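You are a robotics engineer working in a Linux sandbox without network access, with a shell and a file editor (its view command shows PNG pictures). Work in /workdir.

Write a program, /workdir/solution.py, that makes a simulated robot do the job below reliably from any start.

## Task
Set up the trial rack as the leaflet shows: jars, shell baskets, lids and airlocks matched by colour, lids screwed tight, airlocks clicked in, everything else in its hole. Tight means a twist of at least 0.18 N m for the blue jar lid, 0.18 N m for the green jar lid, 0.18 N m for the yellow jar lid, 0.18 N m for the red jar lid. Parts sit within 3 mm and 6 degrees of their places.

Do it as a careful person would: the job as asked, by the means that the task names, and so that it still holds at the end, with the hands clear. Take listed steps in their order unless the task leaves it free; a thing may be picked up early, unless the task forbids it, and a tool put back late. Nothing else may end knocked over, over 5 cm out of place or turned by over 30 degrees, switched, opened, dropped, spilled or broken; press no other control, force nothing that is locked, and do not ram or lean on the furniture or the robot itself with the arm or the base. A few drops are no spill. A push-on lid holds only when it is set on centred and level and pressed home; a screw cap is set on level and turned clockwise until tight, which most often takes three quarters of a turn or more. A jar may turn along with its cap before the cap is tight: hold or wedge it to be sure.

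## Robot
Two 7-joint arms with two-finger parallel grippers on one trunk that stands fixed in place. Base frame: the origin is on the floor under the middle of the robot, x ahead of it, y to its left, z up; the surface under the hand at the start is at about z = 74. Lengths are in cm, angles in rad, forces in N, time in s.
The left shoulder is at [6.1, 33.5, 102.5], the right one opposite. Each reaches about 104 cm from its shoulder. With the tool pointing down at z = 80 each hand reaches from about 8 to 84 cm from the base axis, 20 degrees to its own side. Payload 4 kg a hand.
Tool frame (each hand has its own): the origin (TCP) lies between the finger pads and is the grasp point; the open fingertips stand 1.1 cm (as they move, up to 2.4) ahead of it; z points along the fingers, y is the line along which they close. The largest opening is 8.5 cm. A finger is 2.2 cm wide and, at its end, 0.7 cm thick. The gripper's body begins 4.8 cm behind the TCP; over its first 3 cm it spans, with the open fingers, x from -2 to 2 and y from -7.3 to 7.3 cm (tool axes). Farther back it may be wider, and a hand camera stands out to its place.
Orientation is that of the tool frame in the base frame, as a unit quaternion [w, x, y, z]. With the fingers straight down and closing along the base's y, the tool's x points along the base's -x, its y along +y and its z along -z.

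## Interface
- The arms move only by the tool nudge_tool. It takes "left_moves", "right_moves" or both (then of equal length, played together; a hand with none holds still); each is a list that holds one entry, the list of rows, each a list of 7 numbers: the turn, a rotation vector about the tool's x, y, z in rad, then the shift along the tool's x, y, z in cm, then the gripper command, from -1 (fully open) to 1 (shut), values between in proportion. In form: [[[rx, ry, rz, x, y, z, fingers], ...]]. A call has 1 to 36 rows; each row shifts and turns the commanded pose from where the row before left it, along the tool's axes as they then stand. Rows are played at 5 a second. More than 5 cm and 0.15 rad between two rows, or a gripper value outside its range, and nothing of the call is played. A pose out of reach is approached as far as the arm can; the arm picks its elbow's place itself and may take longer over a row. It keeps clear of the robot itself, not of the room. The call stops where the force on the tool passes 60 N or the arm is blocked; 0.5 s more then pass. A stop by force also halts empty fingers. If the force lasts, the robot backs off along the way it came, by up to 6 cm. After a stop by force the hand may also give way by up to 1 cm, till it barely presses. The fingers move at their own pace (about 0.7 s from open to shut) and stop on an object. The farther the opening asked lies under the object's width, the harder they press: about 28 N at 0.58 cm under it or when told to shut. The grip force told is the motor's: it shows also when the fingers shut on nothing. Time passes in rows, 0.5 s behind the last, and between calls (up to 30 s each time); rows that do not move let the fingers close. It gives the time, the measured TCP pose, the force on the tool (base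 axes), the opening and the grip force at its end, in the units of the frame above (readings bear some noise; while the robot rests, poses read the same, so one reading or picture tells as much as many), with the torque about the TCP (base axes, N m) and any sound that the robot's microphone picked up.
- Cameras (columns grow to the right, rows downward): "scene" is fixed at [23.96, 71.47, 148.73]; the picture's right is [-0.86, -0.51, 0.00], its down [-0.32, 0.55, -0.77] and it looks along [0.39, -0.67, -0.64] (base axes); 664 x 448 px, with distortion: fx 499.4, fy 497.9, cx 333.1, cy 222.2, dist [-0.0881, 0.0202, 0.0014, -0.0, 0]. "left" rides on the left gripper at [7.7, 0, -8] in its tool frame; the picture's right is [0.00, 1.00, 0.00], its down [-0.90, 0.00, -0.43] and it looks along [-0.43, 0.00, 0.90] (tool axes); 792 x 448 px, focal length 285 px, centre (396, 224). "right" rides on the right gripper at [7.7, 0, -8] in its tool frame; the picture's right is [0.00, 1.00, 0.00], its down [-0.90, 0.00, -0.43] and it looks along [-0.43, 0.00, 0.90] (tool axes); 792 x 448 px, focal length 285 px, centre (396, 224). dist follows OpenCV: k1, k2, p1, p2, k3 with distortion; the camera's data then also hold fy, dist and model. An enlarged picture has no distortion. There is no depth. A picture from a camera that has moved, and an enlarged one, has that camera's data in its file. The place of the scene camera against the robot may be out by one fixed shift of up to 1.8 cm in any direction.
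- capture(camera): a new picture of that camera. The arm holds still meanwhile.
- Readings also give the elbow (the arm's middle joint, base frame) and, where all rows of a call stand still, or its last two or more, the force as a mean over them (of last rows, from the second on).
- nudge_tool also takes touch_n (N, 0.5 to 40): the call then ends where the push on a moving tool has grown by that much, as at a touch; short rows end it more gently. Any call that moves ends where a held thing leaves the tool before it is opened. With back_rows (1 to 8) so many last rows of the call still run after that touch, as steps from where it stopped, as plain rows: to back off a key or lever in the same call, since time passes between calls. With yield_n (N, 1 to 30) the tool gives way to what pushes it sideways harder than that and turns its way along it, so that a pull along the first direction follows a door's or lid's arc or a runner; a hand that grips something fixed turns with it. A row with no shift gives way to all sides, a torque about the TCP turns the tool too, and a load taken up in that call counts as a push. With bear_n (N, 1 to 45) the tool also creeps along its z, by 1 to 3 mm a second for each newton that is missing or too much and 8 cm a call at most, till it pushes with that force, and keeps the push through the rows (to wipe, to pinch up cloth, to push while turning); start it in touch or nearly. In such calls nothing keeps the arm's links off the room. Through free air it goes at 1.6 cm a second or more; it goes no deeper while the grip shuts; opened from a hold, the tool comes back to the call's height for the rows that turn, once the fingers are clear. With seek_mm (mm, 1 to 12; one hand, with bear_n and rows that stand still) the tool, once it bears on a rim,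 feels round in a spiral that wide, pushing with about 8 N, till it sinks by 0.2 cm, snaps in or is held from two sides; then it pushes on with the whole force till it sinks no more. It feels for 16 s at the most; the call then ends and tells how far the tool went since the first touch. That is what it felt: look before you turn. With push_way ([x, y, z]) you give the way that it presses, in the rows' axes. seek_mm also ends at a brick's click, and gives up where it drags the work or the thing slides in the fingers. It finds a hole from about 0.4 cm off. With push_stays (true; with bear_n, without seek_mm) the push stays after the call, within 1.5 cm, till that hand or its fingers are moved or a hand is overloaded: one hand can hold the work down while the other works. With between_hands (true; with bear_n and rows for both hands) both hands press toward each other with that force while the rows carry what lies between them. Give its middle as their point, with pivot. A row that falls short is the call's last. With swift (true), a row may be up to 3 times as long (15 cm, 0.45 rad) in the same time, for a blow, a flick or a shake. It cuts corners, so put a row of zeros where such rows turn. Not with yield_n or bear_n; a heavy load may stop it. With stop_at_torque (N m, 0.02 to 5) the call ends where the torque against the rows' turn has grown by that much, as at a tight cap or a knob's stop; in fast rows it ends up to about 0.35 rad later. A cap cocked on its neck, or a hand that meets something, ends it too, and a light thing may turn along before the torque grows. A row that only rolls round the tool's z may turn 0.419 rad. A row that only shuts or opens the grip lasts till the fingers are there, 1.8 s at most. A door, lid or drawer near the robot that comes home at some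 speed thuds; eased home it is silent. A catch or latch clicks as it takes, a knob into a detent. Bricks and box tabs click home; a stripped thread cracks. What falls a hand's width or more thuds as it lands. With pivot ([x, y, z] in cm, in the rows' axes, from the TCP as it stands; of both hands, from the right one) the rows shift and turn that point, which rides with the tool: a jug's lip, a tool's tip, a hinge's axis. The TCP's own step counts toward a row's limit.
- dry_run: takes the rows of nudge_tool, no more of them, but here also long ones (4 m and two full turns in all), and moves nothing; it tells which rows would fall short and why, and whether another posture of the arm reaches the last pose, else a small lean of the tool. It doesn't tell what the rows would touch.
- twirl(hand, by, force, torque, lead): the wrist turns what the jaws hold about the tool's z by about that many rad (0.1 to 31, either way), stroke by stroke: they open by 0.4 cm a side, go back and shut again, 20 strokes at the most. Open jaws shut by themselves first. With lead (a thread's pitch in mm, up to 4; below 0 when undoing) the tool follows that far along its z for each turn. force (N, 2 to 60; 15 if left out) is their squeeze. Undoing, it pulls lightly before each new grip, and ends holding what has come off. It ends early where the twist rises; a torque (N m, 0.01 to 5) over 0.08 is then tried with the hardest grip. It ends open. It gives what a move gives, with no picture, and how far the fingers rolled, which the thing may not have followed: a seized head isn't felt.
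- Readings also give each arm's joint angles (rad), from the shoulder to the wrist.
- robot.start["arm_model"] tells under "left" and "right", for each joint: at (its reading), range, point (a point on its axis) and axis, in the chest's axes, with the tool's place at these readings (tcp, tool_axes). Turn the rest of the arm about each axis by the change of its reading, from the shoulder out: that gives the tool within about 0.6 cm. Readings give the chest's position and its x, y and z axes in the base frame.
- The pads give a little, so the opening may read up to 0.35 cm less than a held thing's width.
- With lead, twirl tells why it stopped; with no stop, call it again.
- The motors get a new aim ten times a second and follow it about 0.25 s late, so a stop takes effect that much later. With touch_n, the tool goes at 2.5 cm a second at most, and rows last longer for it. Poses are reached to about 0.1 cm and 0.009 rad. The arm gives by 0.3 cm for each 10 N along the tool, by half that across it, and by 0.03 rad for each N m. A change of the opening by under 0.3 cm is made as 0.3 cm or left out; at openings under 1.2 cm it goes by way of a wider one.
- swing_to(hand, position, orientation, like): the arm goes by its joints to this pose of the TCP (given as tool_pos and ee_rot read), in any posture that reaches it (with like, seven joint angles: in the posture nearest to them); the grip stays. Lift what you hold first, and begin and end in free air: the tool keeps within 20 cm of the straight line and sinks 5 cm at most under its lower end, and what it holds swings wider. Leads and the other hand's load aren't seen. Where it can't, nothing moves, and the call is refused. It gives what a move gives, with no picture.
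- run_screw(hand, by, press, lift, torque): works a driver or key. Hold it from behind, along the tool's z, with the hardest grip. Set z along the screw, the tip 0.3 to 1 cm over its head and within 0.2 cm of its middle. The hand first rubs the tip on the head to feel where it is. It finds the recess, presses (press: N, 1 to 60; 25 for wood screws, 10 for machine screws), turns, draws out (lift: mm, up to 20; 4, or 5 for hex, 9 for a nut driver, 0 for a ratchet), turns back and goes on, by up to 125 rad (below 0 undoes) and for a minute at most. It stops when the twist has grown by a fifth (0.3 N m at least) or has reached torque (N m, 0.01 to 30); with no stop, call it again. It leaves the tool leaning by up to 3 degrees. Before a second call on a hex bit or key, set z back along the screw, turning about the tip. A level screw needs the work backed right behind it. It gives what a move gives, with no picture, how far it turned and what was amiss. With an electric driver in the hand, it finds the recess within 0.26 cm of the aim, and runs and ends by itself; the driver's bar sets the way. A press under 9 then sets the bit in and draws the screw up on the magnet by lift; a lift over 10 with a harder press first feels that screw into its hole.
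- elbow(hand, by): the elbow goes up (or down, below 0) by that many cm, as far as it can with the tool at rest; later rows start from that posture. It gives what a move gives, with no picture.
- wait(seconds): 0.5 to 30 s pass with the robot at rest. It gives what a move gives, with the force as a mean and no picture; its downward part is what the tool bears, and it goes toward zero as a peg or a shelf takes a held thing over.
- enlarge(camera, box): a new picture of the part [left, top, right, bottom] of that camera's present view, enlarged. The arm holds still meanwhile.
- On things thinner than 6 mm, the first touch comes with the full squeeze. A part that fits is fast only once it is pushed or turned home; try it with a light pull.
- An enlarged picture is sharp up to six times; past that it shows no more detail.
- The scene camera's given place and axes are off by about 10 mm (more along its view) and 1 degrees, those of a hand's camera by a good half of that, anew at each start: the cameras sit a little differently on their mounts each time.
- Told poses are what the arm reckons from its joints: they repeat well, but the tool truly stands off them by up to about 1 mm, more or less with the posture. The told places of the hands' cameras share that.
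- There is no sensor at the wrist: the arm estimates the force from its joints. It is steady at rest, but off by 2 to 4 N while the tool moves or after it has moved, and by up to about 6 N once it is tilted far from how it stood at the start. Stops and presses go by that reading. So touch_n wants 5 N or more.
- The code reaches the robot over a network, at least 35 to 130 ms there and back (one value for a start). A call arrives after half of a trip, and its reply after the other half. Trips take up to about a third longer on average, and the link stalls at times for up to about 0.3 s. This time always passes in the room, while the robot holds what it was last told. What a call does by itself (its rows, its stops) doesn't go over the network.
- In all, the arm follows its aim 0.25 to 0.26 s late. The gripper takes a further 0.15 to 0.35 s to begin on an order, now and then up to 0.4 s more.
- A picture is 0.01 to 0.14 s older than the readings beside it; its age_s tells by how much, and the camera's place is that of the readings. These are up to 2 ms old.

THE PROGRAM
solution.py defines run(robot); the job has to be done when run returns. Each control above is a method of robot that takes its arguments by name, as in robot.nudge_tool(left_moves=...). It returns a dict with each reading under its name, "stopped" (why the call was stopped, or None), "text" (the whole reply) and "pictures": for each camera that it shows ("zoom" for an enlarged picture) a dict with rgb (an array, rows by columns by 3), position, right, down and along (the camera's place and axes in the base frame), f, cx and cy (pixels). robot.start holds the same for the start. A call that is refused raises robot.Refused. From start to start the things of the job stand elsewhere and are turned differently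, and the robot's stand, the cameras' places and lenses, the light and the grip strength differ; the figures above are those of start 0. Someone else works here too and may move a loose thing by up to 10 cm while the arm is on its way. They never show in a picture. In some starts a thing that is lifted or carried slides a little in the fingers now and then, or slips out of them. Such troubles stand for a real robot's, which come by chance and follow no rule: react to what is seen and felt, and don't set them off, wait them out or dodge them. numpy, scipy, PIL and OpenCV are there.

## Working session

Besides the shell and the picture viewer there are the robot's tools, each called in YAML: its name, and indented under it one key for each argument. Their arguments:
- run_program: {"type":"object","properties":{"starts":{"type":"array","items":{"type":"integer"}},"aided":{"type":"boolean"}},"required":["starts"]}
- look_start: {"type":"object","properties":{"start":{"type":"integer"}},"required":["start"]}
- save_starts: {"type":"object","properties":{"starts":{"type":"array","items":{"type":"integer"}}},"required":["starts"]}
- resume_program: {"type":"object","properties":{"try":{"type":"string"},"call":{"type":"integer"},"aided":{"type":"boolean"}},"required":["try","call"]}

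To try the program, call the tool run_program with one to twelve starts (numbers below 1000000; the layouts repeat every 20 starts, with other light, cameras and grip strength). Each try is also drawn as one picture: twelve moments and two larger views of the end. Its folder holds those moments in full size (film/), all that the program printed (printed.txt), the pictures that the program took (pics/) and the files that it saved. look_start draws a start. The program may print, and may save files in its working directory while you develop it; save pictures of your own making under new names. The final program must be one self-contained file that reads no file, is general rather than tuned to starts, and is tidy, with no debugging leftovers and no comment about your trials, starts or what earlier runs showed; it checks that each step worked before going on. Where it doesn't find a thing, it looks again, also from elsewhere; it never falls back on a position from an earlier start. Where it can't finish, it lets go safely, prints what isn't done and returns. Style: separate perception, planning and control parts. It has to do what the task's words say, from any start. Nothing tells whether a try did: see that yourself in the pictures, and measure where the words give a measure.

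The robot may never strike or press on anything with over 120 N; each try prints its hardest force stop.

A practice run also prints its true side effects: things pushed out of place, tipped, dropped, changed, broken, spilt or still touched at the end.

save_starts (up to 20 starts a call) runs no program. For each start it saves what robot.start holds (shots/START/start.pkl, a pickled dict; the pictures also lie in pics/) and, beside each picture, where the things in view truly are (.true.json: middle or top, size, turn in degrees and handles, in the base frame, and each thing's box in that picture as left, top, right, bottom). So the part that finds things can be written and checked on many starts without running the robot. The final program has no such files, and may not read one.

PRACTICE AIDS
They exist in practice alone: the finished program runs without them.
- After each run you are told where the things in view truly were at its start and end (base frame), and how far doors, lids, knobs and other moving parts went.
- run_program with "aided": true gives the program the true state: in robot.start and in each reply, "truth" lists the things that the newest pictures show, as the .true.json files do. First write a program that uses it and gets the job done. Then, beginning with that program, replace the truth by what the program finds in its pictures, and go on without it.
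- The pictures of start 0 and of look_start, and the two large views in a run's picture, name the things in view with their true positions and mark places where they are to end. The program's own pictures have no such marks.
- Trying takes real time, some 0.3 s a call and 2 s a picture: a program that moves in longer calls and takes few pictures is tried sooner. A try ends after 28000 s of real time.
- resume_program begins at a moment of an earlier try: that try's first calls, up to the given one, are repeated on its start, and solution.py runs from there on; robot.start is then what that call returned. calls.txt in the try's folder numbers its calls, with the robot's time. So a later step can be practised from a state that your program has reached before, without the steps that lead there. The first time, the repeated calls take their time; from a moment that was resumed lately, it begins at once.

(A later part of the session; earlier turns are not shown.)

run_program:
  starts: [74,69,80,81,82,83,84,88,92,93,96,98]
  aided: true

```text
start 74: the program ran to its end; ended at 1532 s after 592 calls; force stops 0; side effects: none; picture: runs/021_start74/film.png
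truly, at the start (base frame, cm): blue trial jar middle [63.2, -22.1, 78.9], turned 19.0 degrees; blue shell basket middle [49.9, 39.3, 78.5], turned -5.0 degrees; green trial jar middle [63.0, 23.0, 78.9], turned -90.0 degrees; green shell basket middle [55.0, -31.0, 78.5], turned -90.0 degrees; yellow trial jar middle [63.0, 31.0, 78.9], turned -90.0 degrees; yellow shell basket middle [49.6, -23.7, 78.5], turned -68.0 degrees; red trial jar middle [65.8, -32.6, 78.9], turned 155.0 degrees; red shell basket middle [49.7, 30.5, 78.5], turned 145.0 degrees; small vinegar bottle middle [40.3, -19.7, 79.6], turned 117.0 degrees; small pink funnel middle [37.3, -4.3, 77.8], turned 89.0 degrees; dosing cup middle [37.5, 4.4, 77.2], turned 135.0 degrees; batch marker middle [44.0, 4.0, 77.9], turned -90.0 degrees; blue jar lid middle [40.5, 32.8, 76.8], turned -136.0 degrees; blue airlock middle [67.6, -52.4, 75.4], turned -173.0 degrees; green jar lid middle [35.8, -29.0, 76.6], turned -95.0 degrees; green airlock middle [67.6, 42.6, 78.0], turned -99.0 degrees
truly, at the end (base frame, cm): blue trial jar middle [62.2, 12.8, 79.7], turned -1.0 degrees; blue shell basket middle [62.1, 12.8, 81.5], turned -10.0 degrees; green trial jar middle [62.1, 4.2, 79.7], turned -90.0 degrees; green shell basket middle [62.2, 4.2, 81.5], turned -92.0 degrees; yellow trial jar middle [62.0, -4.3, 79.7], turned -92.0 degrees; yellow shell basket middle [62.1, -4.3, 81.5], turned -71.0 degrees; red trial jar middle [61.9, -12.8, 79.7], turned 179.0 degrees; red shell basket middle [61.9, -12.8, 81.5], turned 154.0 degrees; small vinegar bottle middle [54.7, 13.1, 80.4], turned 110.0 degrees; small pink funnel middle [54.6, 4.5, 78.8], turned 95.0 degrees; dosing cup middle [54.6,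 -4.0, 78.0], turned 137.0 degrees; batch marker middle [54.5, -12.4, 78.7], turned -91.0 degrees; blue jar lid middle [62.2, 12.8, 84.4], turned 47.0 degrees; blue airlock middle [62.2, 12.8, 88.4], turned -32.0 degrees; green jar lid middle [62.1, 4.2, 84.4], turned 22.0 degrees; green airlock middle [62.1, 4.2, 88.4], turned -97.0 degrees
Looking again: the blue airlock is not where it was.
The trial rack is set up.

start 69: the program ran to its end; ended at 1295 s after 468 calls; force stops 0; side effects: none; picture: runs/021_start69/film.png
truly, at the start (base frame, cm): blue trial jar middle [56.8, -23.9, 78.9], turned -75.0 degrees; blue shell basket middle [41.5, 40.3, 78.5], turned -84.0 degrees; green trial jar middle [50.5, 22.3, 78.9], turned -64.0 degrees; green shell basket middle [45.0, -31.0, 78.5], turned -90.0 degrees; yellow trial jar middle [53.0, 31.0, 78.9], turned -90.0 degrees; yellow shell basket middle [45.6, -22.6, 78.5], turned -44.0 degrees; red trial jar middle [58.8, -32.8, 78.9], turned -81.0 degrees; red shell basket middle [41.2, 34.1, 78.5], turned 176.0 degrees; small vinegar bottle middle [39.3, -40.0, 79.6], turned 78.0 degrees; small pink funnel middle [31.8, -7.6, 77.8], turned -122.0 degrees; dosing cup middle [38.1, 16.5, 77.2], turned -109.0 degrees; batch marker middle [34.0, 4.0, 77.9], turned -90.0 degrees; blue jar lid middle [32.1, 33.8, 76.8], turned -43.0 degrees; blue airlock middle [56.3, -43.4, 78.0], turned 100.0 degrees; green jar lid middle [32.2, -23.2, 76.8], turned -136.0 degrees; green airlock middle [54.3, 37.6, 78.0], turned 56.0 degrees
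truly, at the end (base frame, cm): blue trial jar middle [52.1, 12.7, 79.7], turned -90.0 degrees; blue shell basket middle [52.0, 12.7, 81.5], turned -86.0 degrees; green trial jar middle [52.0, 4.3, 79.7], turned -90.0 degrees; green shell basket middle [52.1, 4.3, 81.5], turned -89.0 degrees; yellow trial jar middle [52.0, -4.2, 79.7], turned -91.0 degrees; yellow shell basket middle [52.0, -4.3, 81.5], turned -44.0 degrees; red trial jar middle [52.0, -12.7, 79.7], turned -91.0 degrees; red shell basket middle [52.1, -12.7, 81.5], turned 171.0 degrees; small vinegar bottle middle [44.6, 13.0, 80.4], turned 72.0 degrees; small pink funnel middle [44.5, 4.5, 78.8], turned -106.0 degrees; dosing cup middle [44.6, -4.0, 78.0], turned -96.0 degrees; batch marker middle [44.6, -12.5, 78.7], turned -90.0 degrees; blue jar lid middle [52.1, 12.7, 84.4], turned 139.0 degrees; blue airlock middle [52.1, 12.7, 88.4], turned 107.0 degrees; green jar lid middle [52.0, 4.3, 84.4], turned 51.0 degrees; green airlock middle [52.0, 4.3, 88.4], turned 55.0 degrees
The trial rack is set up.

start 80: the program ran to its end; ended at 1324 s after 511 calls; force stops 0; side effects: none; picture: runs/021_start80/film.png
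truly, at the start (base frame, cm): blue trial jar middle [64.9, -31.4, 78.9], turned -2.0 degrees; blue shell basket middle [52.8, 35.5, 78.5], turned -124.0 degrees; green trial jar middle [68.5, 18.7, 78.9], turned 135.0 degrees; green shell basket middle [52.7, -36.4, 78.5], turned 172.0 degrees; yellow trial jar middle [63.0, 26.0, 78.9], turned -90.0 degrees; yellow shell basket middle [54.5, -28.0, 78.5], turned -90.0 degrees; red trial jar middle [71.3, -41.6, 78.5], turned -31.0 degrees; red shell basket middle [55.0, 26.0, 78.5], turned -90.0 degrees; small vinegar bottle middle [37.4, -31.7, 79.6], turned 88.0 degrees; small pink funnel middle [44.2, -11.6, 77.8], turned -45.0 degrees; dosing cup middle [37.4, 2.9, 77.2], turned 126.0 degrees; batch marker middle [44.0, -1.0, 77.9], turned -90.0 degrees; blue jar lid middle [41.9, 26.0, 76.8], turned 57.0 degrees; blue airlock middle [70.1, -49.9, 77.1], turned 175.0 degrees; green jar lid middle [45.7, -24.9, 76.8], turned -173.0 degrees; green airlock middle [62.8, 38.8, 78.0], turned -149.0 degrees
truly, at the end (base frame, cm): blue trial jar middle [62.0, 7.8, 79.7], turned 0.0 degrees; green trial jar middle [62.0, -0.8, 79.7], turned 90.0 degrees; green shell basket middle [62.0, -0.8, 81.5], turned 179.0 degrees; yellow trial jar middle [62.0, -9.3, 79.7], turned -91.0 degrees; yellow shell basket middle [62.0, -9.2, 81.5], turned -96.0 degrees; red trial jar middle [62.0, -17.8, 79.7], turned -90.0 degrees; red shell basket middle [61.9, -17.7, 81.5], turned -85.0 degrees; small vinegar bottle middle [54.5, 8.1, 80.4], turned 85.0 degrees; small pink funnel middle [54.5, -0.4, 78.8], turned -38.0 degrees; dosing cup middle [54.5, -9.0, 78.0], turned 124.0 degrees; batch marker middle [54.5, -17.6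, 78.7], turned -90.0 degrees; blue jar lid middle [62.0, 7.8, 84.4], turned -123.0 degrees; blue airlock middle [62.0, 7.8, 88.4], turned 172.0 degrees; green jar lid middle [62.0, -0.8, 84.4], turned 1.0 degrees; green airlock middle [62.0, -0.8, 88.4], turned -156.0 degrees; yellow jar lid middle [62.0, -9.3, 84.4], turned 12.0 degrees
The trial rack is set up.

start 81: the program ran to its end; ended at 1470 s after 539 calls; force stops 0; side effects: none; picture: runs/021_start81/film.png
truly, at the start (base frame, cm): blue trial jar middle [65.3, -22.6, 78.9], turned 83.0 degrees; blue shell basket middle [57.1, 43.5, 78.5], turned 39.0 degrees; green trial jar middle [65.9, 22.5, 78.9], turned -152.0 degrees; green shell basket middle [55.0, -31.0, 78.5], turned -90.0 degrees; yellow trial jar middle [73.2, 32.0, 78.2], turned 89.0 degrees; yellow shell basket middle [54.5, -23.0, 78.5], turned -90.0 degrees; red trial jar middle [63.0, -31.0, 78.9], turned -90.0 degrees; red shell basket middle [55.9, 35.9, 78.5], turned -119.0 degrees; small vinegar bottle middle [51.6, -41.6, 79.6], turned -28.0 degrees; small pink funnel middle [38.6, 1.5, 77.8], turned -159.0 degrees; dosing cup middle [37.8, 10.5, 77.2], turned -122.0 degrees; batch marker middle [44.0, 4.0, 77.9], turned -90.0 degrees; blue jar lid middle [43.7, 29.2, 76.8], turned 156.0 degrees; blue airlock middle [63.0, -39.0, 78.0], turned -90.0 degrees; green jar lid middle [41.8, -15.0, 76.8], turned -5.0 degrees; green airlock middle [63.0, 39.0, 78.0], turned -90.0 degrees
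truly, at the end (base frame, cm): blue trial jar middle [62.0, 12.8, 79.7], turned 90.0 degrees; green trial jar middle [62.0, 4.2, 79.7], turned 179.0 degrees; green shell basket middle [62.0, 4.3, 81.5], turned -92.0 degrees; yellow trial jar middle [62.0, -4.3, 79.7], turned 89.0 degrees; yellow shell basket middle [61.9, -4.2, 81.5], turned -85.0 degrees; red trial jar middle [62.0, -12.8, 79.7], turned -91.0 degrees; red shell basket middle [61.9, -12.8, 81.5], turned -116.0 degrees; small vinegar bottle middle [54.5, 13.0, 80.4], turned -27.0 degrees; small pink funnel middle [54.5, 4.5, 78.8], turned -161.0 degrees; dosing cup middle [54.5, -4.1, 78.0], turned -124.0 degrees; batch marker middle [54.6, -12.5, 78.7], turned -90.0 degrees; blue jar lid middle [62.0, 12.8, 84.4], turned -28.0 degrees; blue airlock middle [62.0, 12.8, 88.4], turned -163.0 degrees; green jar lid middle [62.0, 4.2, 84.4], turned 167.0 degrees; green airlock middle [62.0, 4.2, 88.4], turned -95.0 degrees; yellow jar lid middle [62.0, -4.3, 84.4], turned 99.0 degrees
Looking again: the right hand did not get through (stopped in row 10 (right hand): the held thing left the tool; the commanded pose is now the measured one).
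Looking again: there is no way to take up the bottle.
The trial rack is set up.

start 82: the program ran to its end; ended at 1375 s after 509 calls; force stops 0; side effects: none; picture: runs/021_start82/film.png
truly, at the start (base frame, cm): blue trial jar middle [63.0, -28.0, 78.9], turned -90.0 degrees; blue shell basket middle [53.1, 42.8, 76.0], turned 13.0 degrees; green trial jar middle [63.0, 18.0, 78.9], turned -90.0 degrees; green shell basket middle [57.9, -41.5, 78.5], turned 88.0 degrees; yellow trial jar middle [64.8, 28.5, 78.9], turned 135.0 degrees; yellow shell basket middle [54.5, -28.0, 78.5], turned -90.0 degrees; red trial jar middle [68.3, -37.6, 78.9], turned -149.0 degrees; red shell basket middle [54.7, 28.3, 78.5], turned -120.0 degrees; small vinegar bottle middle [37.2, -40.5, 79.6], turned 28.0 degrees; small pink funnel middle [38.0, -10.9, 77.8], turned 68.0 degrees; dosing cup middle [45.9, 7.1, 77.2], turned -86.0 degrees; batch marker middle [44.0, -1.0, 77.9], turned -90.0 degrees; blue jar lid middle [35.6, 26.9, 76.5], turned -56.0 degrees; blue airlock middle [67.3, -47.0, 78.0], turned -161.0 degrees; green jar lid middle [43.6, -23.2, 76.8], turned -157.0 degrees; green airlock middle [60.7, 38.1, 78.0], turned -11.0 degrees
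truly, at the end (base frame, cm): blue trial jar middle [62.1, 7.8, 79.7], turned -91.0 degrees; green trial jar middle [62.0, -0.8, 79.7], turned -91.0 degrees; green shell basket middle [62.0, -0.8, 81.5], turned 93.0 degrees; yellow trial jar middle [62.1, -9.3, 79.7], turned 90.0 degrees; yellow shell basket middle [62.1, -9.2, 81.5], turned -83.0 degrees; red trial jar middle [62.0, -17.7, 79.7], turned -180.0 degrees; red shell basket middle [62.0, -17.7, 81.5], turned -109.0 degrees; small vinegar bottle middle [54.7, 7.9, 80.4], turned 22.0 degrees; small pink funnel middle [54.7, -0.4, 78.8], turned 69.0 degrees; dosing cup middle [54.6, -9.0, 78.0], turned -78.0 degrees; batch marker middle [54.6, -17.5, 78.7], turned -90.0 degrees; blue jar lid middle [62.1, 7.8, 84.4], turned 155.0 degrees; blue airlock middle [62.1, 7.8, 88.4], turned -159.0 degrees; green jar lid middle [62.0, -0.8, 84.4], turned 23.0 degrees; green airlock middle [62.0, -0.8, 88.4], turned -7.0 degrees; yellow jar lid middle [62.1, -9.3, 84.4], turned -86.0 degrees
Looking again: the red basket is not where it was.
The trial rack is set up.

start 83: the program ran to its end; ended at 1400 s after 488 calls; force stops 0; side effects: none; picture: runs/021_start83/film.png
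truly, at the start (base frame, cm): blue trial jar middle [63.0, -23.0, 78.9], turned -90.0 degrees; blue shell basket middle [53.3, 43.1, 78.5], turned 43.0 degrees; green trial jar middle [63.0, 23.0, 78.9], turned -90.0 degrees; green shell basket middle [55.0, -31.0, 78.5], turned -90.0 degrees; yellow trial jar middle [66.5, 30.4, 78.9], turned 55.0 degrees; yellow shell basket middle [53.4, -22.0, 78.5], turned 138.0 degrees; red trial jar middle [67.4, -32.8, 78.9], turned -156.0 degrees; red shell basket middle [55.0, 31.0, 78.5], turned -90.0 degrees; small vinegar bottle middle [40.1, -8.9, 79.6], turned -8.0 degrees; small pink funnel middle [37.2, 9.1, 77.8], turned -9.0 degrees; dosing cup middle [48.3, -1.2, 77.2], turned 81.0 degrees; batch marker middle [44.0, 4.0, 77.9], turned -90.0 degrees; blue jar lid middle [45.4, 26.8, 76.8], turned -178.0 degrees; blue airlock middle [76.3, -42.9, 75.4], turned -87.0 degrees; green jar lid middle [38.0, -27.9, 76.8], turned 106.0 degrees; green airlock middle [70.1, 39.3, 77.1], turned 85.0 degrees
truly, at the end (base frame, cm): blue trial jar middle [62.1, 12.7, 79.7], turned -90.0 degrees; green trial jar middle [62.0, 4.3, 79.7], turned -89.0 degrees; green shell basket middle [62.1, 4.3, 81.5], turned -93.0 degrees; yellow trial jar middle [62.0, -4.3, 79.7], turned 90.0 degrees; yellow shell basket middle [61.9, -4.3, 81.5], turned 137.0 degrees; red trial jar middle [61.9, -12.7, 79.7], turned -179.0 degrees; red shell basket middle [61.9, -12.7, 81.5], turned -87.0 degrees; small vinegar bottle middle [54.6, 12.9, 80.4], turned -5.0 degrees; small pink funnel middle [54.6, 4.6, 78.8], turned -11.0 degrees; dosing cup middle [54.6, -4.0, 78.0], turned 91.0 degrees; batch marker middle [54.5, -12.5, 78.7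], turned -90.0 degrees; blue jar lid middle [62.1, 12.7, 84.4], turned 6.0 degrees; blue airlock middle [62.1, 12.7, 88.4], turned -42.0 degrees; green jar lid middle [62.0, 4.3, 84.4], turned -69.0 degrees; green airlock middle [62.0, 4.3, 88.4], turned 85.0 degrees; yellow jar lid middle [62.0, -4.3, 84.4], turned 91.0 degrees
The trial rack is set up.

start 84: the program ran to its end; ended at 1515 s after 582 calls; force stops 0; side effects: none; picture: runs/021_start84/film.png
truly, at the start (base frame, cm): blue trial jar middle [62.8, -18.0, 78.9], turned 18.0 degrees; blue shell basket middle [51.0, 46.2, 78.5], turned 67.0 degrees; green trial jar middle [58.0, 28.0, 78.9], turned -90.0 degrees; green shell basket middle [50.0, -26.0, 78.5], turned -90.0 degrees; yellow trial jar middle [58.0, 36.0, 78.9], turned -90.0 degrees; yellow shell basket middle [49.5, -18.0, 78.5], turned -90.0 degrees; red trial jar middle [61.0, -26.8, 78.9], turned -152.0 degrees; red shell basket middle [43.2, 39.8, 78.5], turned 134.0 degrees; small vinegar bottle middle [32.2, -21.7, 79.6], turned 165.0 degrees; small pink funnel middle [32.6, 6.3, 77.8], turned -75.0 degrees; dosing cup middle [40.3, 14.7, 77.2], turned 104.0 degrees; batch marker middle [39.0, 9.0, 77.9], turned -90.0 degrees; blue jar lid middle [33.3, 37.6, 76.8], turned 81.0 degrees; blue airlock middle [63.3, -33.9, 78.0], turned -100.0 degrees; green jar lid middle [41.4, -13.5, 76.8], turned 82.0 degrees; green airlock middle [59.4, 46.5, 78.0], turned -173.0 degrees
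truly, at the end (base frame, cm): blue trial jar middle [57.0, 17.8, 79.7], turned 0.0 degrees; blue shell basket middle [57.0, 17.8, 81.5], turned 77.0 degrees; green trial jar middle [57.0, 9.2, 79.7], turned -90.0 degrees; green shell basket middle [57.1, 9.1, 81.5], turned -89.0 degrees; yellow trial jar middle [57.0, 0.8, 79.7], turned -90.0 degrees; yellow shell basket middle [57.1, 0.8, 81.5], turned -86.0 degrees; red trial jar middle [57.0, -7.7, 79.7], turned -178.0 degrees; red shell basket middle [56.9, -7.7, 81.5], turned 134.0 degrees; small vinegar bottle middle [49.6, 18.0, 80.4], turned 155.0 degrees; small pink funnel middle [49.6, 9.5, 78.8], turned -70.0 degrees; dosing cup middle [49.5, 1.0, 78.0], turned 107.0 degrees; batch marker middle [49.5, -7.6, 78.7], turned -90.0 degrees; blue jar lid middle [57.0, 17.8, 84.4], turned -92.0 degrees; blue airlock middle [57.0, 17.8, 88.4], turned -94.0 degrees; green jar lid middle [57.1, 9.2, 84.4], turned -109.0 degrees; green airlock middle [57.1, 9.2, 88.4], turned -178.0 degrees
Looking again: the right hand did not get through (stopped in row 5 (right hand): the held thing left the tool; the commanded pose is now the measured one).
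Looking again: the right hand did not get through (stopped in row 11 (right hand): the held thing left the tool; the commanded pose is now the measured one).
The trial rack is set up.

start 88: the program ran to its end; ended at 1470 s after 530 calls; force stops 0; side effects: none; picture: runs/021_start88/film.png
truly, at the start (base frame, cm): blue trial jar middle [58.0, -13.0, 78.9], turned -90.0 degrees; blue shell basket middle [46.4, 51.9, 78.5], turned -105.0 degrees; green trial jar middle [55.7, 33.5, 78.9], turned -159.0 degrees; green shell basket middle [43.2, -20.8, 78.5], turned -22.0 degrees; yellow trial jar middle [58.0, 41.0, 78.9], turned -90.0 degrees; yellow shell basket middle [46.1, -11.9, 78.5], turned -119.0 degrees; red trial jar middle [58.0, -21.0, 78.9], turned -90.0 degrees; red shell basket middle [48.2, 44.2, 78.5], turned 139.0 degrees; small vinegar bottle middle [33.9, -0.8, 79.6], turned -118.0 degrees; small pink funnel middle [34.1, 15.4, 77.8], turned 20.0 degrees; dosing cup middle [30.2, 23.6, 76.3], turned 46.0 degrees; batch marker middle [39.0, 14.0, 77.9], turned -90.0 degrees; blue jar lid middle [36.6, 41.5, 76.8], turned -166.0 degrees; blue airlock middle [58.3, -31.6, 78.0], turned -20.0 degrees; green jar lid middle [32.5, -10.2, 76.8], turned 143.0 degrees; green airlock middle [68.4, 44.7, 75.4], turned -88.0 degrees
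truly, at the end (base frame, cm): blue trial jar middle [57.1, 22.7, 79.7], turned -90.0 degrees; blue shell basket middle [57.1, 22.8, 81.5], turned -108.0 degrees; green trial jar middle [57.0, 14.2, 79.7], turned 178.0 degrees; green shell basket middle [57.0, 14.2, 81.5], turned -28.0 degrees; yellow trial jar middle [57.0, 5.7, 79.7], turned -90.0 degrees; yellow shell basket middle [57.1, 5.7, 81.5], turned -117.0 degrees; red trial jar middle [57.0, -2.8, 79.7], turned -90.0 degrees; red shell basket middle [57.1, -2.7, 81.5], turned 142.0 degrees; small vinegar bottle middle [49.6, 23.0, 80.4], turned -114.0 degrees; small pink funnel middle [49.6, 14.4, 78.8], turned 25.0 degrees; dosing cup middle [49.7, 5.9, 78.0], turned 42.0 degrees; batch marker middle [49.6, -2.6, 78.7], turned -90.0 degrees; blue jar lid middle [57.1, 22.7, 84.4], turned 23.0 degrees; blue airlock middle [57.1, 22.7, 88.4], turned -26.0 degrees; green jar lid middle [57.0, 14.2, 84.4], turned -38.0 degrees; green airlock middle [57.0, 14.2, 88.4], turned 36.0 degrees
Looking again: the blue jar is not where it was.
The trial rack is set up.

start 92: the program ran to its end; ended at 1400 s after 515 calls; force stops 0; side effects: none; picture: runs/021_start92/film.png
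truly, at the start (base frame, cm): blue trial jar middle [58.0, -13.0, 78.9], turned -90.0 degrees; blue shell basket middle [53.4, 50.7, 78.5], turned 125.0 degrees; green trial jar middle [63.4, 32.3, 78.9], turned -38.0 degrees; green shell basket middle [50.0, -21.0, 78.5], turned -90.0 degrees; yellow trial jar middle [60.2, 42.9, 78.9], turned -102.0 degrees; yellow shell basket middle [49.5, -13.0, 78.5], turned -90.0 degrees; red trial jar middle [58.0, -21.0, 78.9], turned -90.0 degrees; red shell basket middle [50.0, 41.0, 78.5], turned -90.0 degrees; small vinegar bottle middle [71.4, -17.8, 76.1], turned -87.0 degrees; small pink funnel middle [31.4, 9.2, 76.9], turned -33.0 degrees; dosing cup middle [33.7, 21.3, 77.2], turned 123.0 degrees; batch marker middle [39.0, 14.0, 77.9], turned -90.0 degrees; blue jar lid middle [43.0, 40.6, 76.8], turned 71.0 degrees; blue airlock middle [71.5, -27.3, 75.4], turned 98.0 degrees; green jar lid middle [30.6, -18.9, 76.5], turned -39.0 degrees; green airlock middle [62.8, 53.4, 78.0], turned 16.0 degrees
truly, at the end (base frame, cm): blue trial jar middle [57.0, 22.8, 79.7], turned -89.0 degrees; green trial jar middle [57.0, 14.3, 79.7], turned 1.0 degrees; green shell basket middle [57.1, 14.3, 81.5], turned -87.0 degrees; yellow trial jar middle [57.0, 5.7, 79.7], turned -90.0 degrees; yellow shell basket middle [57.0, 5.8, 81.5], turned -86.0 degrees; red trial jar middle [57.0, -2.7, 79.7], turned -89.0 degrees; red shell basket middle [57.0, -2.6, 81.5], turned -86.0 degrees; small vinegar bottle middle [49.6, 23.0, 80.4], turned -22.0 degrees; small pink funnel middle [49.6, 14.5, 78.8], turned -36.0 degrees; dosing cup middle [49.6, 5.9, 78.0], turned 122.0 degrees; batch marker middle [49.6, -2.5, 78.7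], turned -90.0 degrees; blue jar lid middle [57.0, 22.8, 84.4], turned -107.0 degrees; blue airlock middle [57.0, 22.8, 88.4], turned 167.0 degrees; green jar lid middle [57.0, 14.3, 84.4], turned 43.0 degrees; green airlock middle [57.0, 14.3, 88.4], turned 20.0 degrees; yellow jar lid middle [57.0, 5.7, 84.4], turned 94.0 degrees
Looking again: there is no way to set the bottle down.
The trial rack is set up.

start 93: the program ran to its end; ended at 1646 s after 621 calls; force stops 0; side effects: none; picture: runs/021_start93/film.png
truly, at the start (base frame, cm): blue trial jar middle [63.2, -18.9, 78.9], turned -112.0 degrees; blue shell basket middle [48.2, 46.1, 78.5], turned -135.0 degrees; green trial jar middle [58.0, 28.0, 78.9], turned -90.0 degrees; green shell basket middle [50.0, -26.0, 78.5], turned -90.0 degrees; yellow trial jar middle [58.0, 36.0, 78.9], turned -90.0 degrees; yellow shell basket middle [49.5, -18.0, 78.5], turned -90.0 degrees; red trial jar middle [58.0, -26.0, 78.9], turned -90.0 degrees; red shell basket middle [50.0, 36.0, 78.5], turned -90.0 degrees; small vinegar bottle middle [40.2, -11.0, 79.6], turned 124.0 degrees; small pink funnel middle [34.0, 5.9, 77.8], turned -3.0 degrees; dosing cup middle [68.8, 20.9, 75.7], turned 85.0 degrees; batch marker middle [39.0, 9.0, 77.9], turned -90.0 degrees; blue jar lid middle [40.9, 37.9, 76.8], turned -170.0 degrees; blue airlock middle [56.0, -31.6, 78.0], turned 89.0 degrees; green jar lid middle [37.0, -19.3, 76.8], turned 117.0 degrees; green airlock middle [70.9, 48.8, 75.4], turned -90.0 degrees
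truly, at the end (base frame, cm): blue trial jar middle [57.0, 17.8, 79.7], turned -91.0 degrees; green trial jar middle [57.0, 9.3, 79.7], turned -88.0 degrees; green shell basket middle [57.1, 9.3, 81.5], turned -93.0 degrees; yellow trial jar middle [57.0, 0.7, 79.7], turned -88.0 degrees; yellow shell basket middle [57.1, 0.7, 81.5], turned -87.0 degrees; red trial jar middle [57.1, -7.7, 79.7], turned -90.0 degrees; red shell basket middle [57.1, -7.7, 81.5], turned -90.0 degrees; small vinegar bottle middle [49.7, 18.0, 80.4], turned 128.0 degrees; small pink funnel middle [49.6, 9.5, 78.8], turned -5.0 degrees; dosing cup middle [49.6, 1.1, 78.0], turned -148.0 degrees; batch marker middle [49.6, -7.4, 78.7], turned -90.0 degrees; blue jar lid middle [57.0, 17.8, 84.4], turned 14.0 degrees; blue airlock middle [57.0, 17.8, 88.4], turned 89.0 degrees; green jar lid middle [57.0, 9.3, 84.4], turned -54.0 degrees; green airlock middle [57.0, 9.3, 88.4], turned -62.0 degrees; yellow jar lid middle [57.0, 0.7, 84.4], turned 151.0 degrees
Looking again: the green jar is not where it was.
Looking again: the left hand did not get through (stopped in row 5 (left hand): the held thing left the tool; the commanded pose is now the measured one).
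The trial rack is set up.

start 96: the program ran to its end; ended at 1536 s after 572 calls; force stops 0; side effects: none; picture: runs/021_start96/film.png
truly, at the start (base frame, cm): blue trial jar middle [66.0, -33.3, 76.5], turned -5.0 degrees; blue shell basket middle [37.8, 33.1, 78.5], turned -102.0 degrees; green trial jar middle [55.0, 11.7, 78.9], turned -101.0 degrees; green shell basket middle [42.9, -42.7, 78.5], turned -101.0 degrees; yellow trial jar middle [53.0, 21.0, 78.9], turned -90.0 degrees; yellow shell basket middle [44.5, -33.0, 78.5], turned -90.0 degrees; red trial jar middle [54.1, -40.9, 78.9], turned -5.0 degrees; red shell basket middle [38.9, 23.6, 78.5], turned 106.0 degrees; small vinegar bottle middle [28.8, -25.5, 79.6], turned 153.0 degrees; small pink funnel middle [31.5, -14.9, 77.8], turned -14.0 degrees; dosing cup middle [30.9, 7.8, 77.2], turned -167.0 degrees; batch marker middle [34.0, -6.0, 77.9], turned -90.0 degrees; blue jar lid middle [30.0, 26.9, 76.8], turned -128.0 degrees; blue airlock middle [55.4, -52.0, 78.0], turned 114.0 degrees; green jar lid middle [36.0, -33.0, 76.8], turned -90.0 degrees; green airlock middle [53.8, 33.3, 78.0], turned 115.0 degrees
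truly, at the end (base frame, cm): blue trial jar middle [52.1, 2.8, 79.7], turned -91.0 degrees; green trial jar middle [52.1, -5.8, 79.7], turned -90.0 degrees; green shell basket middle [52.1, -5.8, 81.5], turned -104.0 degrees; yellow trial jar middle [52.0, -14.3, 79.7], turned -91.0 degrees; yellow shell basket middle [52.0, -14.3, 81.5], turned -94.0 degrees; red trial jar middle [52.0, -22.8, 79.7], turned 0.0 degrees; red shell basket middle [52.0, -22.8, 81.5], turned 176.0 degrees; small vinegar bottle middle [44.7, 3.0, 80.4], turned 147.0 degrees; small pink funnel middle [44.7, -5.4, 78.8], turned -9.0 degrees; dosing cup middle [44.6, -14.0, 78.0], turned -165.0 degrees; batch marker middle [44.6, -22.5, 78.7], turned -89.0 degrees; blue jar lid middle [52.1, 2.8, 84.4], turned 53.0 degrees; blue airlock middle [52.1, 2.8, 88.4], turned 114.0 degrees; green jar lid middle [52.1, -5.8, 84.4], turned 84.0 degrees; green airlock middle [52.1, -5.8, 88.4], turned 118.0 degrees; yellow jar lid middle [52.0, -14.3, 84.4], turned 90.0 degrees
Looking again: the red jar is not where it was.
Looking again: there is no way to set the blue jar down.
The trial rack is set up.

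start 98: the program ran to its end; ended at 1470 s after 553 calls; force stops 0; side effects: none; picture: runs/021_start98/film.png
truly, at the start (base frame, cm): blue trial jar middle [71.9, -32.4, 78.9], turned 173.0 degrees; blue shell basket middle [59.8, 36.8, 78.5], turned -95.0 degrees; green trial jar middle [73.0, 18.0, 78.9], turned -90.0 degrees; green shell basket middle [64.0, -41.2, 78.5], turned 85.0 degrees; yellow trial jar middle [73.0, 26.0, 78.9], turned -90.0 degrees; yellow shell basket middle [63.9, -29.8, 78.5], turned 112.0 degrees; red trial jar middle [81.2, -34.7, 78.5], turned 108.0 degrees; red shell basket middle [65.0, 26.0, 78.5], turned -90.0 degrees; small vinegar bottle middle [57.2, -20.6, 79.6], turned -125.0 degrees; small pink funnel middle [45.6, 0.9, 76.9], turned -15.0 degrees; dosing cup middle [48.3, 10.0, 77.2], turned 165.0 degrees; batch marker middle [54.0, -1.0, 77.9], turned -90.0 degrees; blue jar lid middle [45.6, 26.9, 76.5], turned -16.0 degrees; blue airlock middle [80.3, -43.9, 77.1], turned 67.0 degrees; green jar lid middle [52.0, -28.0, 76.8], turned 95.0 degrees; green airlock middle [72.2, 37.2, 78.0], turned -161.0 degrees
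truly, at the end (base frame, cm): blue trial jar middle [72.1, 7.8, 79.7], turned 179.0 degrees; blue shell basket middle [72.1, 7.9, 81.5], turned -88.0 degrees; green trial jar middle [72.1, -0.8, 79.7], turned -92.0 degrees; green shell basket middle [72.1, -0.8, 81.5], turned 86.0 degrees; yellow trial jar middle [72.0, -9.3, 79.7], turned -90.0 degrees; yellow shell basket middle [72.0, -9.4, 81.5], turned 111.0 degrees; red trial jar middle [71.9, -17.7, 79.7], turned 89.0 degrees; red shell basket middle [71.8, -17.6, 81.5], turned -96.0 degrees; small vinegar bottle middle [64.7, 8.1, 80.4], turned -131.0 degrees; small pink funnel middle [64.7, -0.5, 78.8], turned -9.0 degrees; dosing cup middle [64.6, -8.9, 78.0], turned 163.0 degrees; batch marker middle [64.5, -17.4, 78.7], turned -90.0 degrees; blue jar lid middle [72.1, 7.8, 84.4], turned -124.0 degrees; blue airlock middle [72.1, 7.8, 88.4], turned 71.0 degrees; green jar lid middle [72.1, -0.8, 84.4], turned -89.0 degrees; green airlock middle [72.1, -0.8, 88.4], turned -155.0 degrees
Looking again: the red jar is not where it was.
solution.py:1421: RuntimeWarning: invalid value encountered in arccos
  slant = np.arccos(np.abs(unit(part.middle - cameras[:, :3, 3]) @ part.pose[:3, 2]))
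The trial rack is set up.
```

```bash
cd /workdir; ls; wc -l src/*.py; ls tools; grep -n "arccos" src/*.py
```

```text
pics
runs
shots
solution.py
src
start0
tools
   130 src/00_head.py
   351 src/20_models.py
   677 src/30_perception.py
    81 src/40_kinematics.py
   370 src/50_planning.py
   438 src/60_control.py
   102 src/70_job.py
  2149 total
b_held.py
b_slip.py
ba.py
build.py
cases.py
colstat.py
data.py
dev.py
ed.py
exp2.py
exp3.py
exp4.py
exp_base.py
exp_lid.py
exp_rig.py
gaps.py
lab.py
lib.py
mont.py
prof.py
py
stop.py
t_find.py
t_held.py
t_lab.py
t_leaf.py
t_mk.py
t_mk2.py
t_ov.py
t_plan.py
t_rack.py
t_reach.py
t_ref.py
t_smoke.py
src/00_head.py:89:    return float(np.arccos(np.clip(unit(a) @ unit(b), -1, 1)))
src/50_planning.py:182:        slant = np.arccos(np.abs(unit(part.middle - cameras[:, :3, 3]) @ part.pose[:3, 2]))
src/50_planning.py:200:        yawing = np.arccos(np.clip(rots[:, :, 0] @ self.body.tools[hand][:3, 0], -1, 1))
src/50_planning.py:241:        turning = np.arccos(np.clip(takes[:, :3, 0] @ releases[:, :3, 0].T, -1, 1))
src/50_planning.py:293:        cost += 0.12 * np.arccos(np.clip(tools[:, :3, 0] @ self.body.tools[hand][:3, 0], -1, 1))
```

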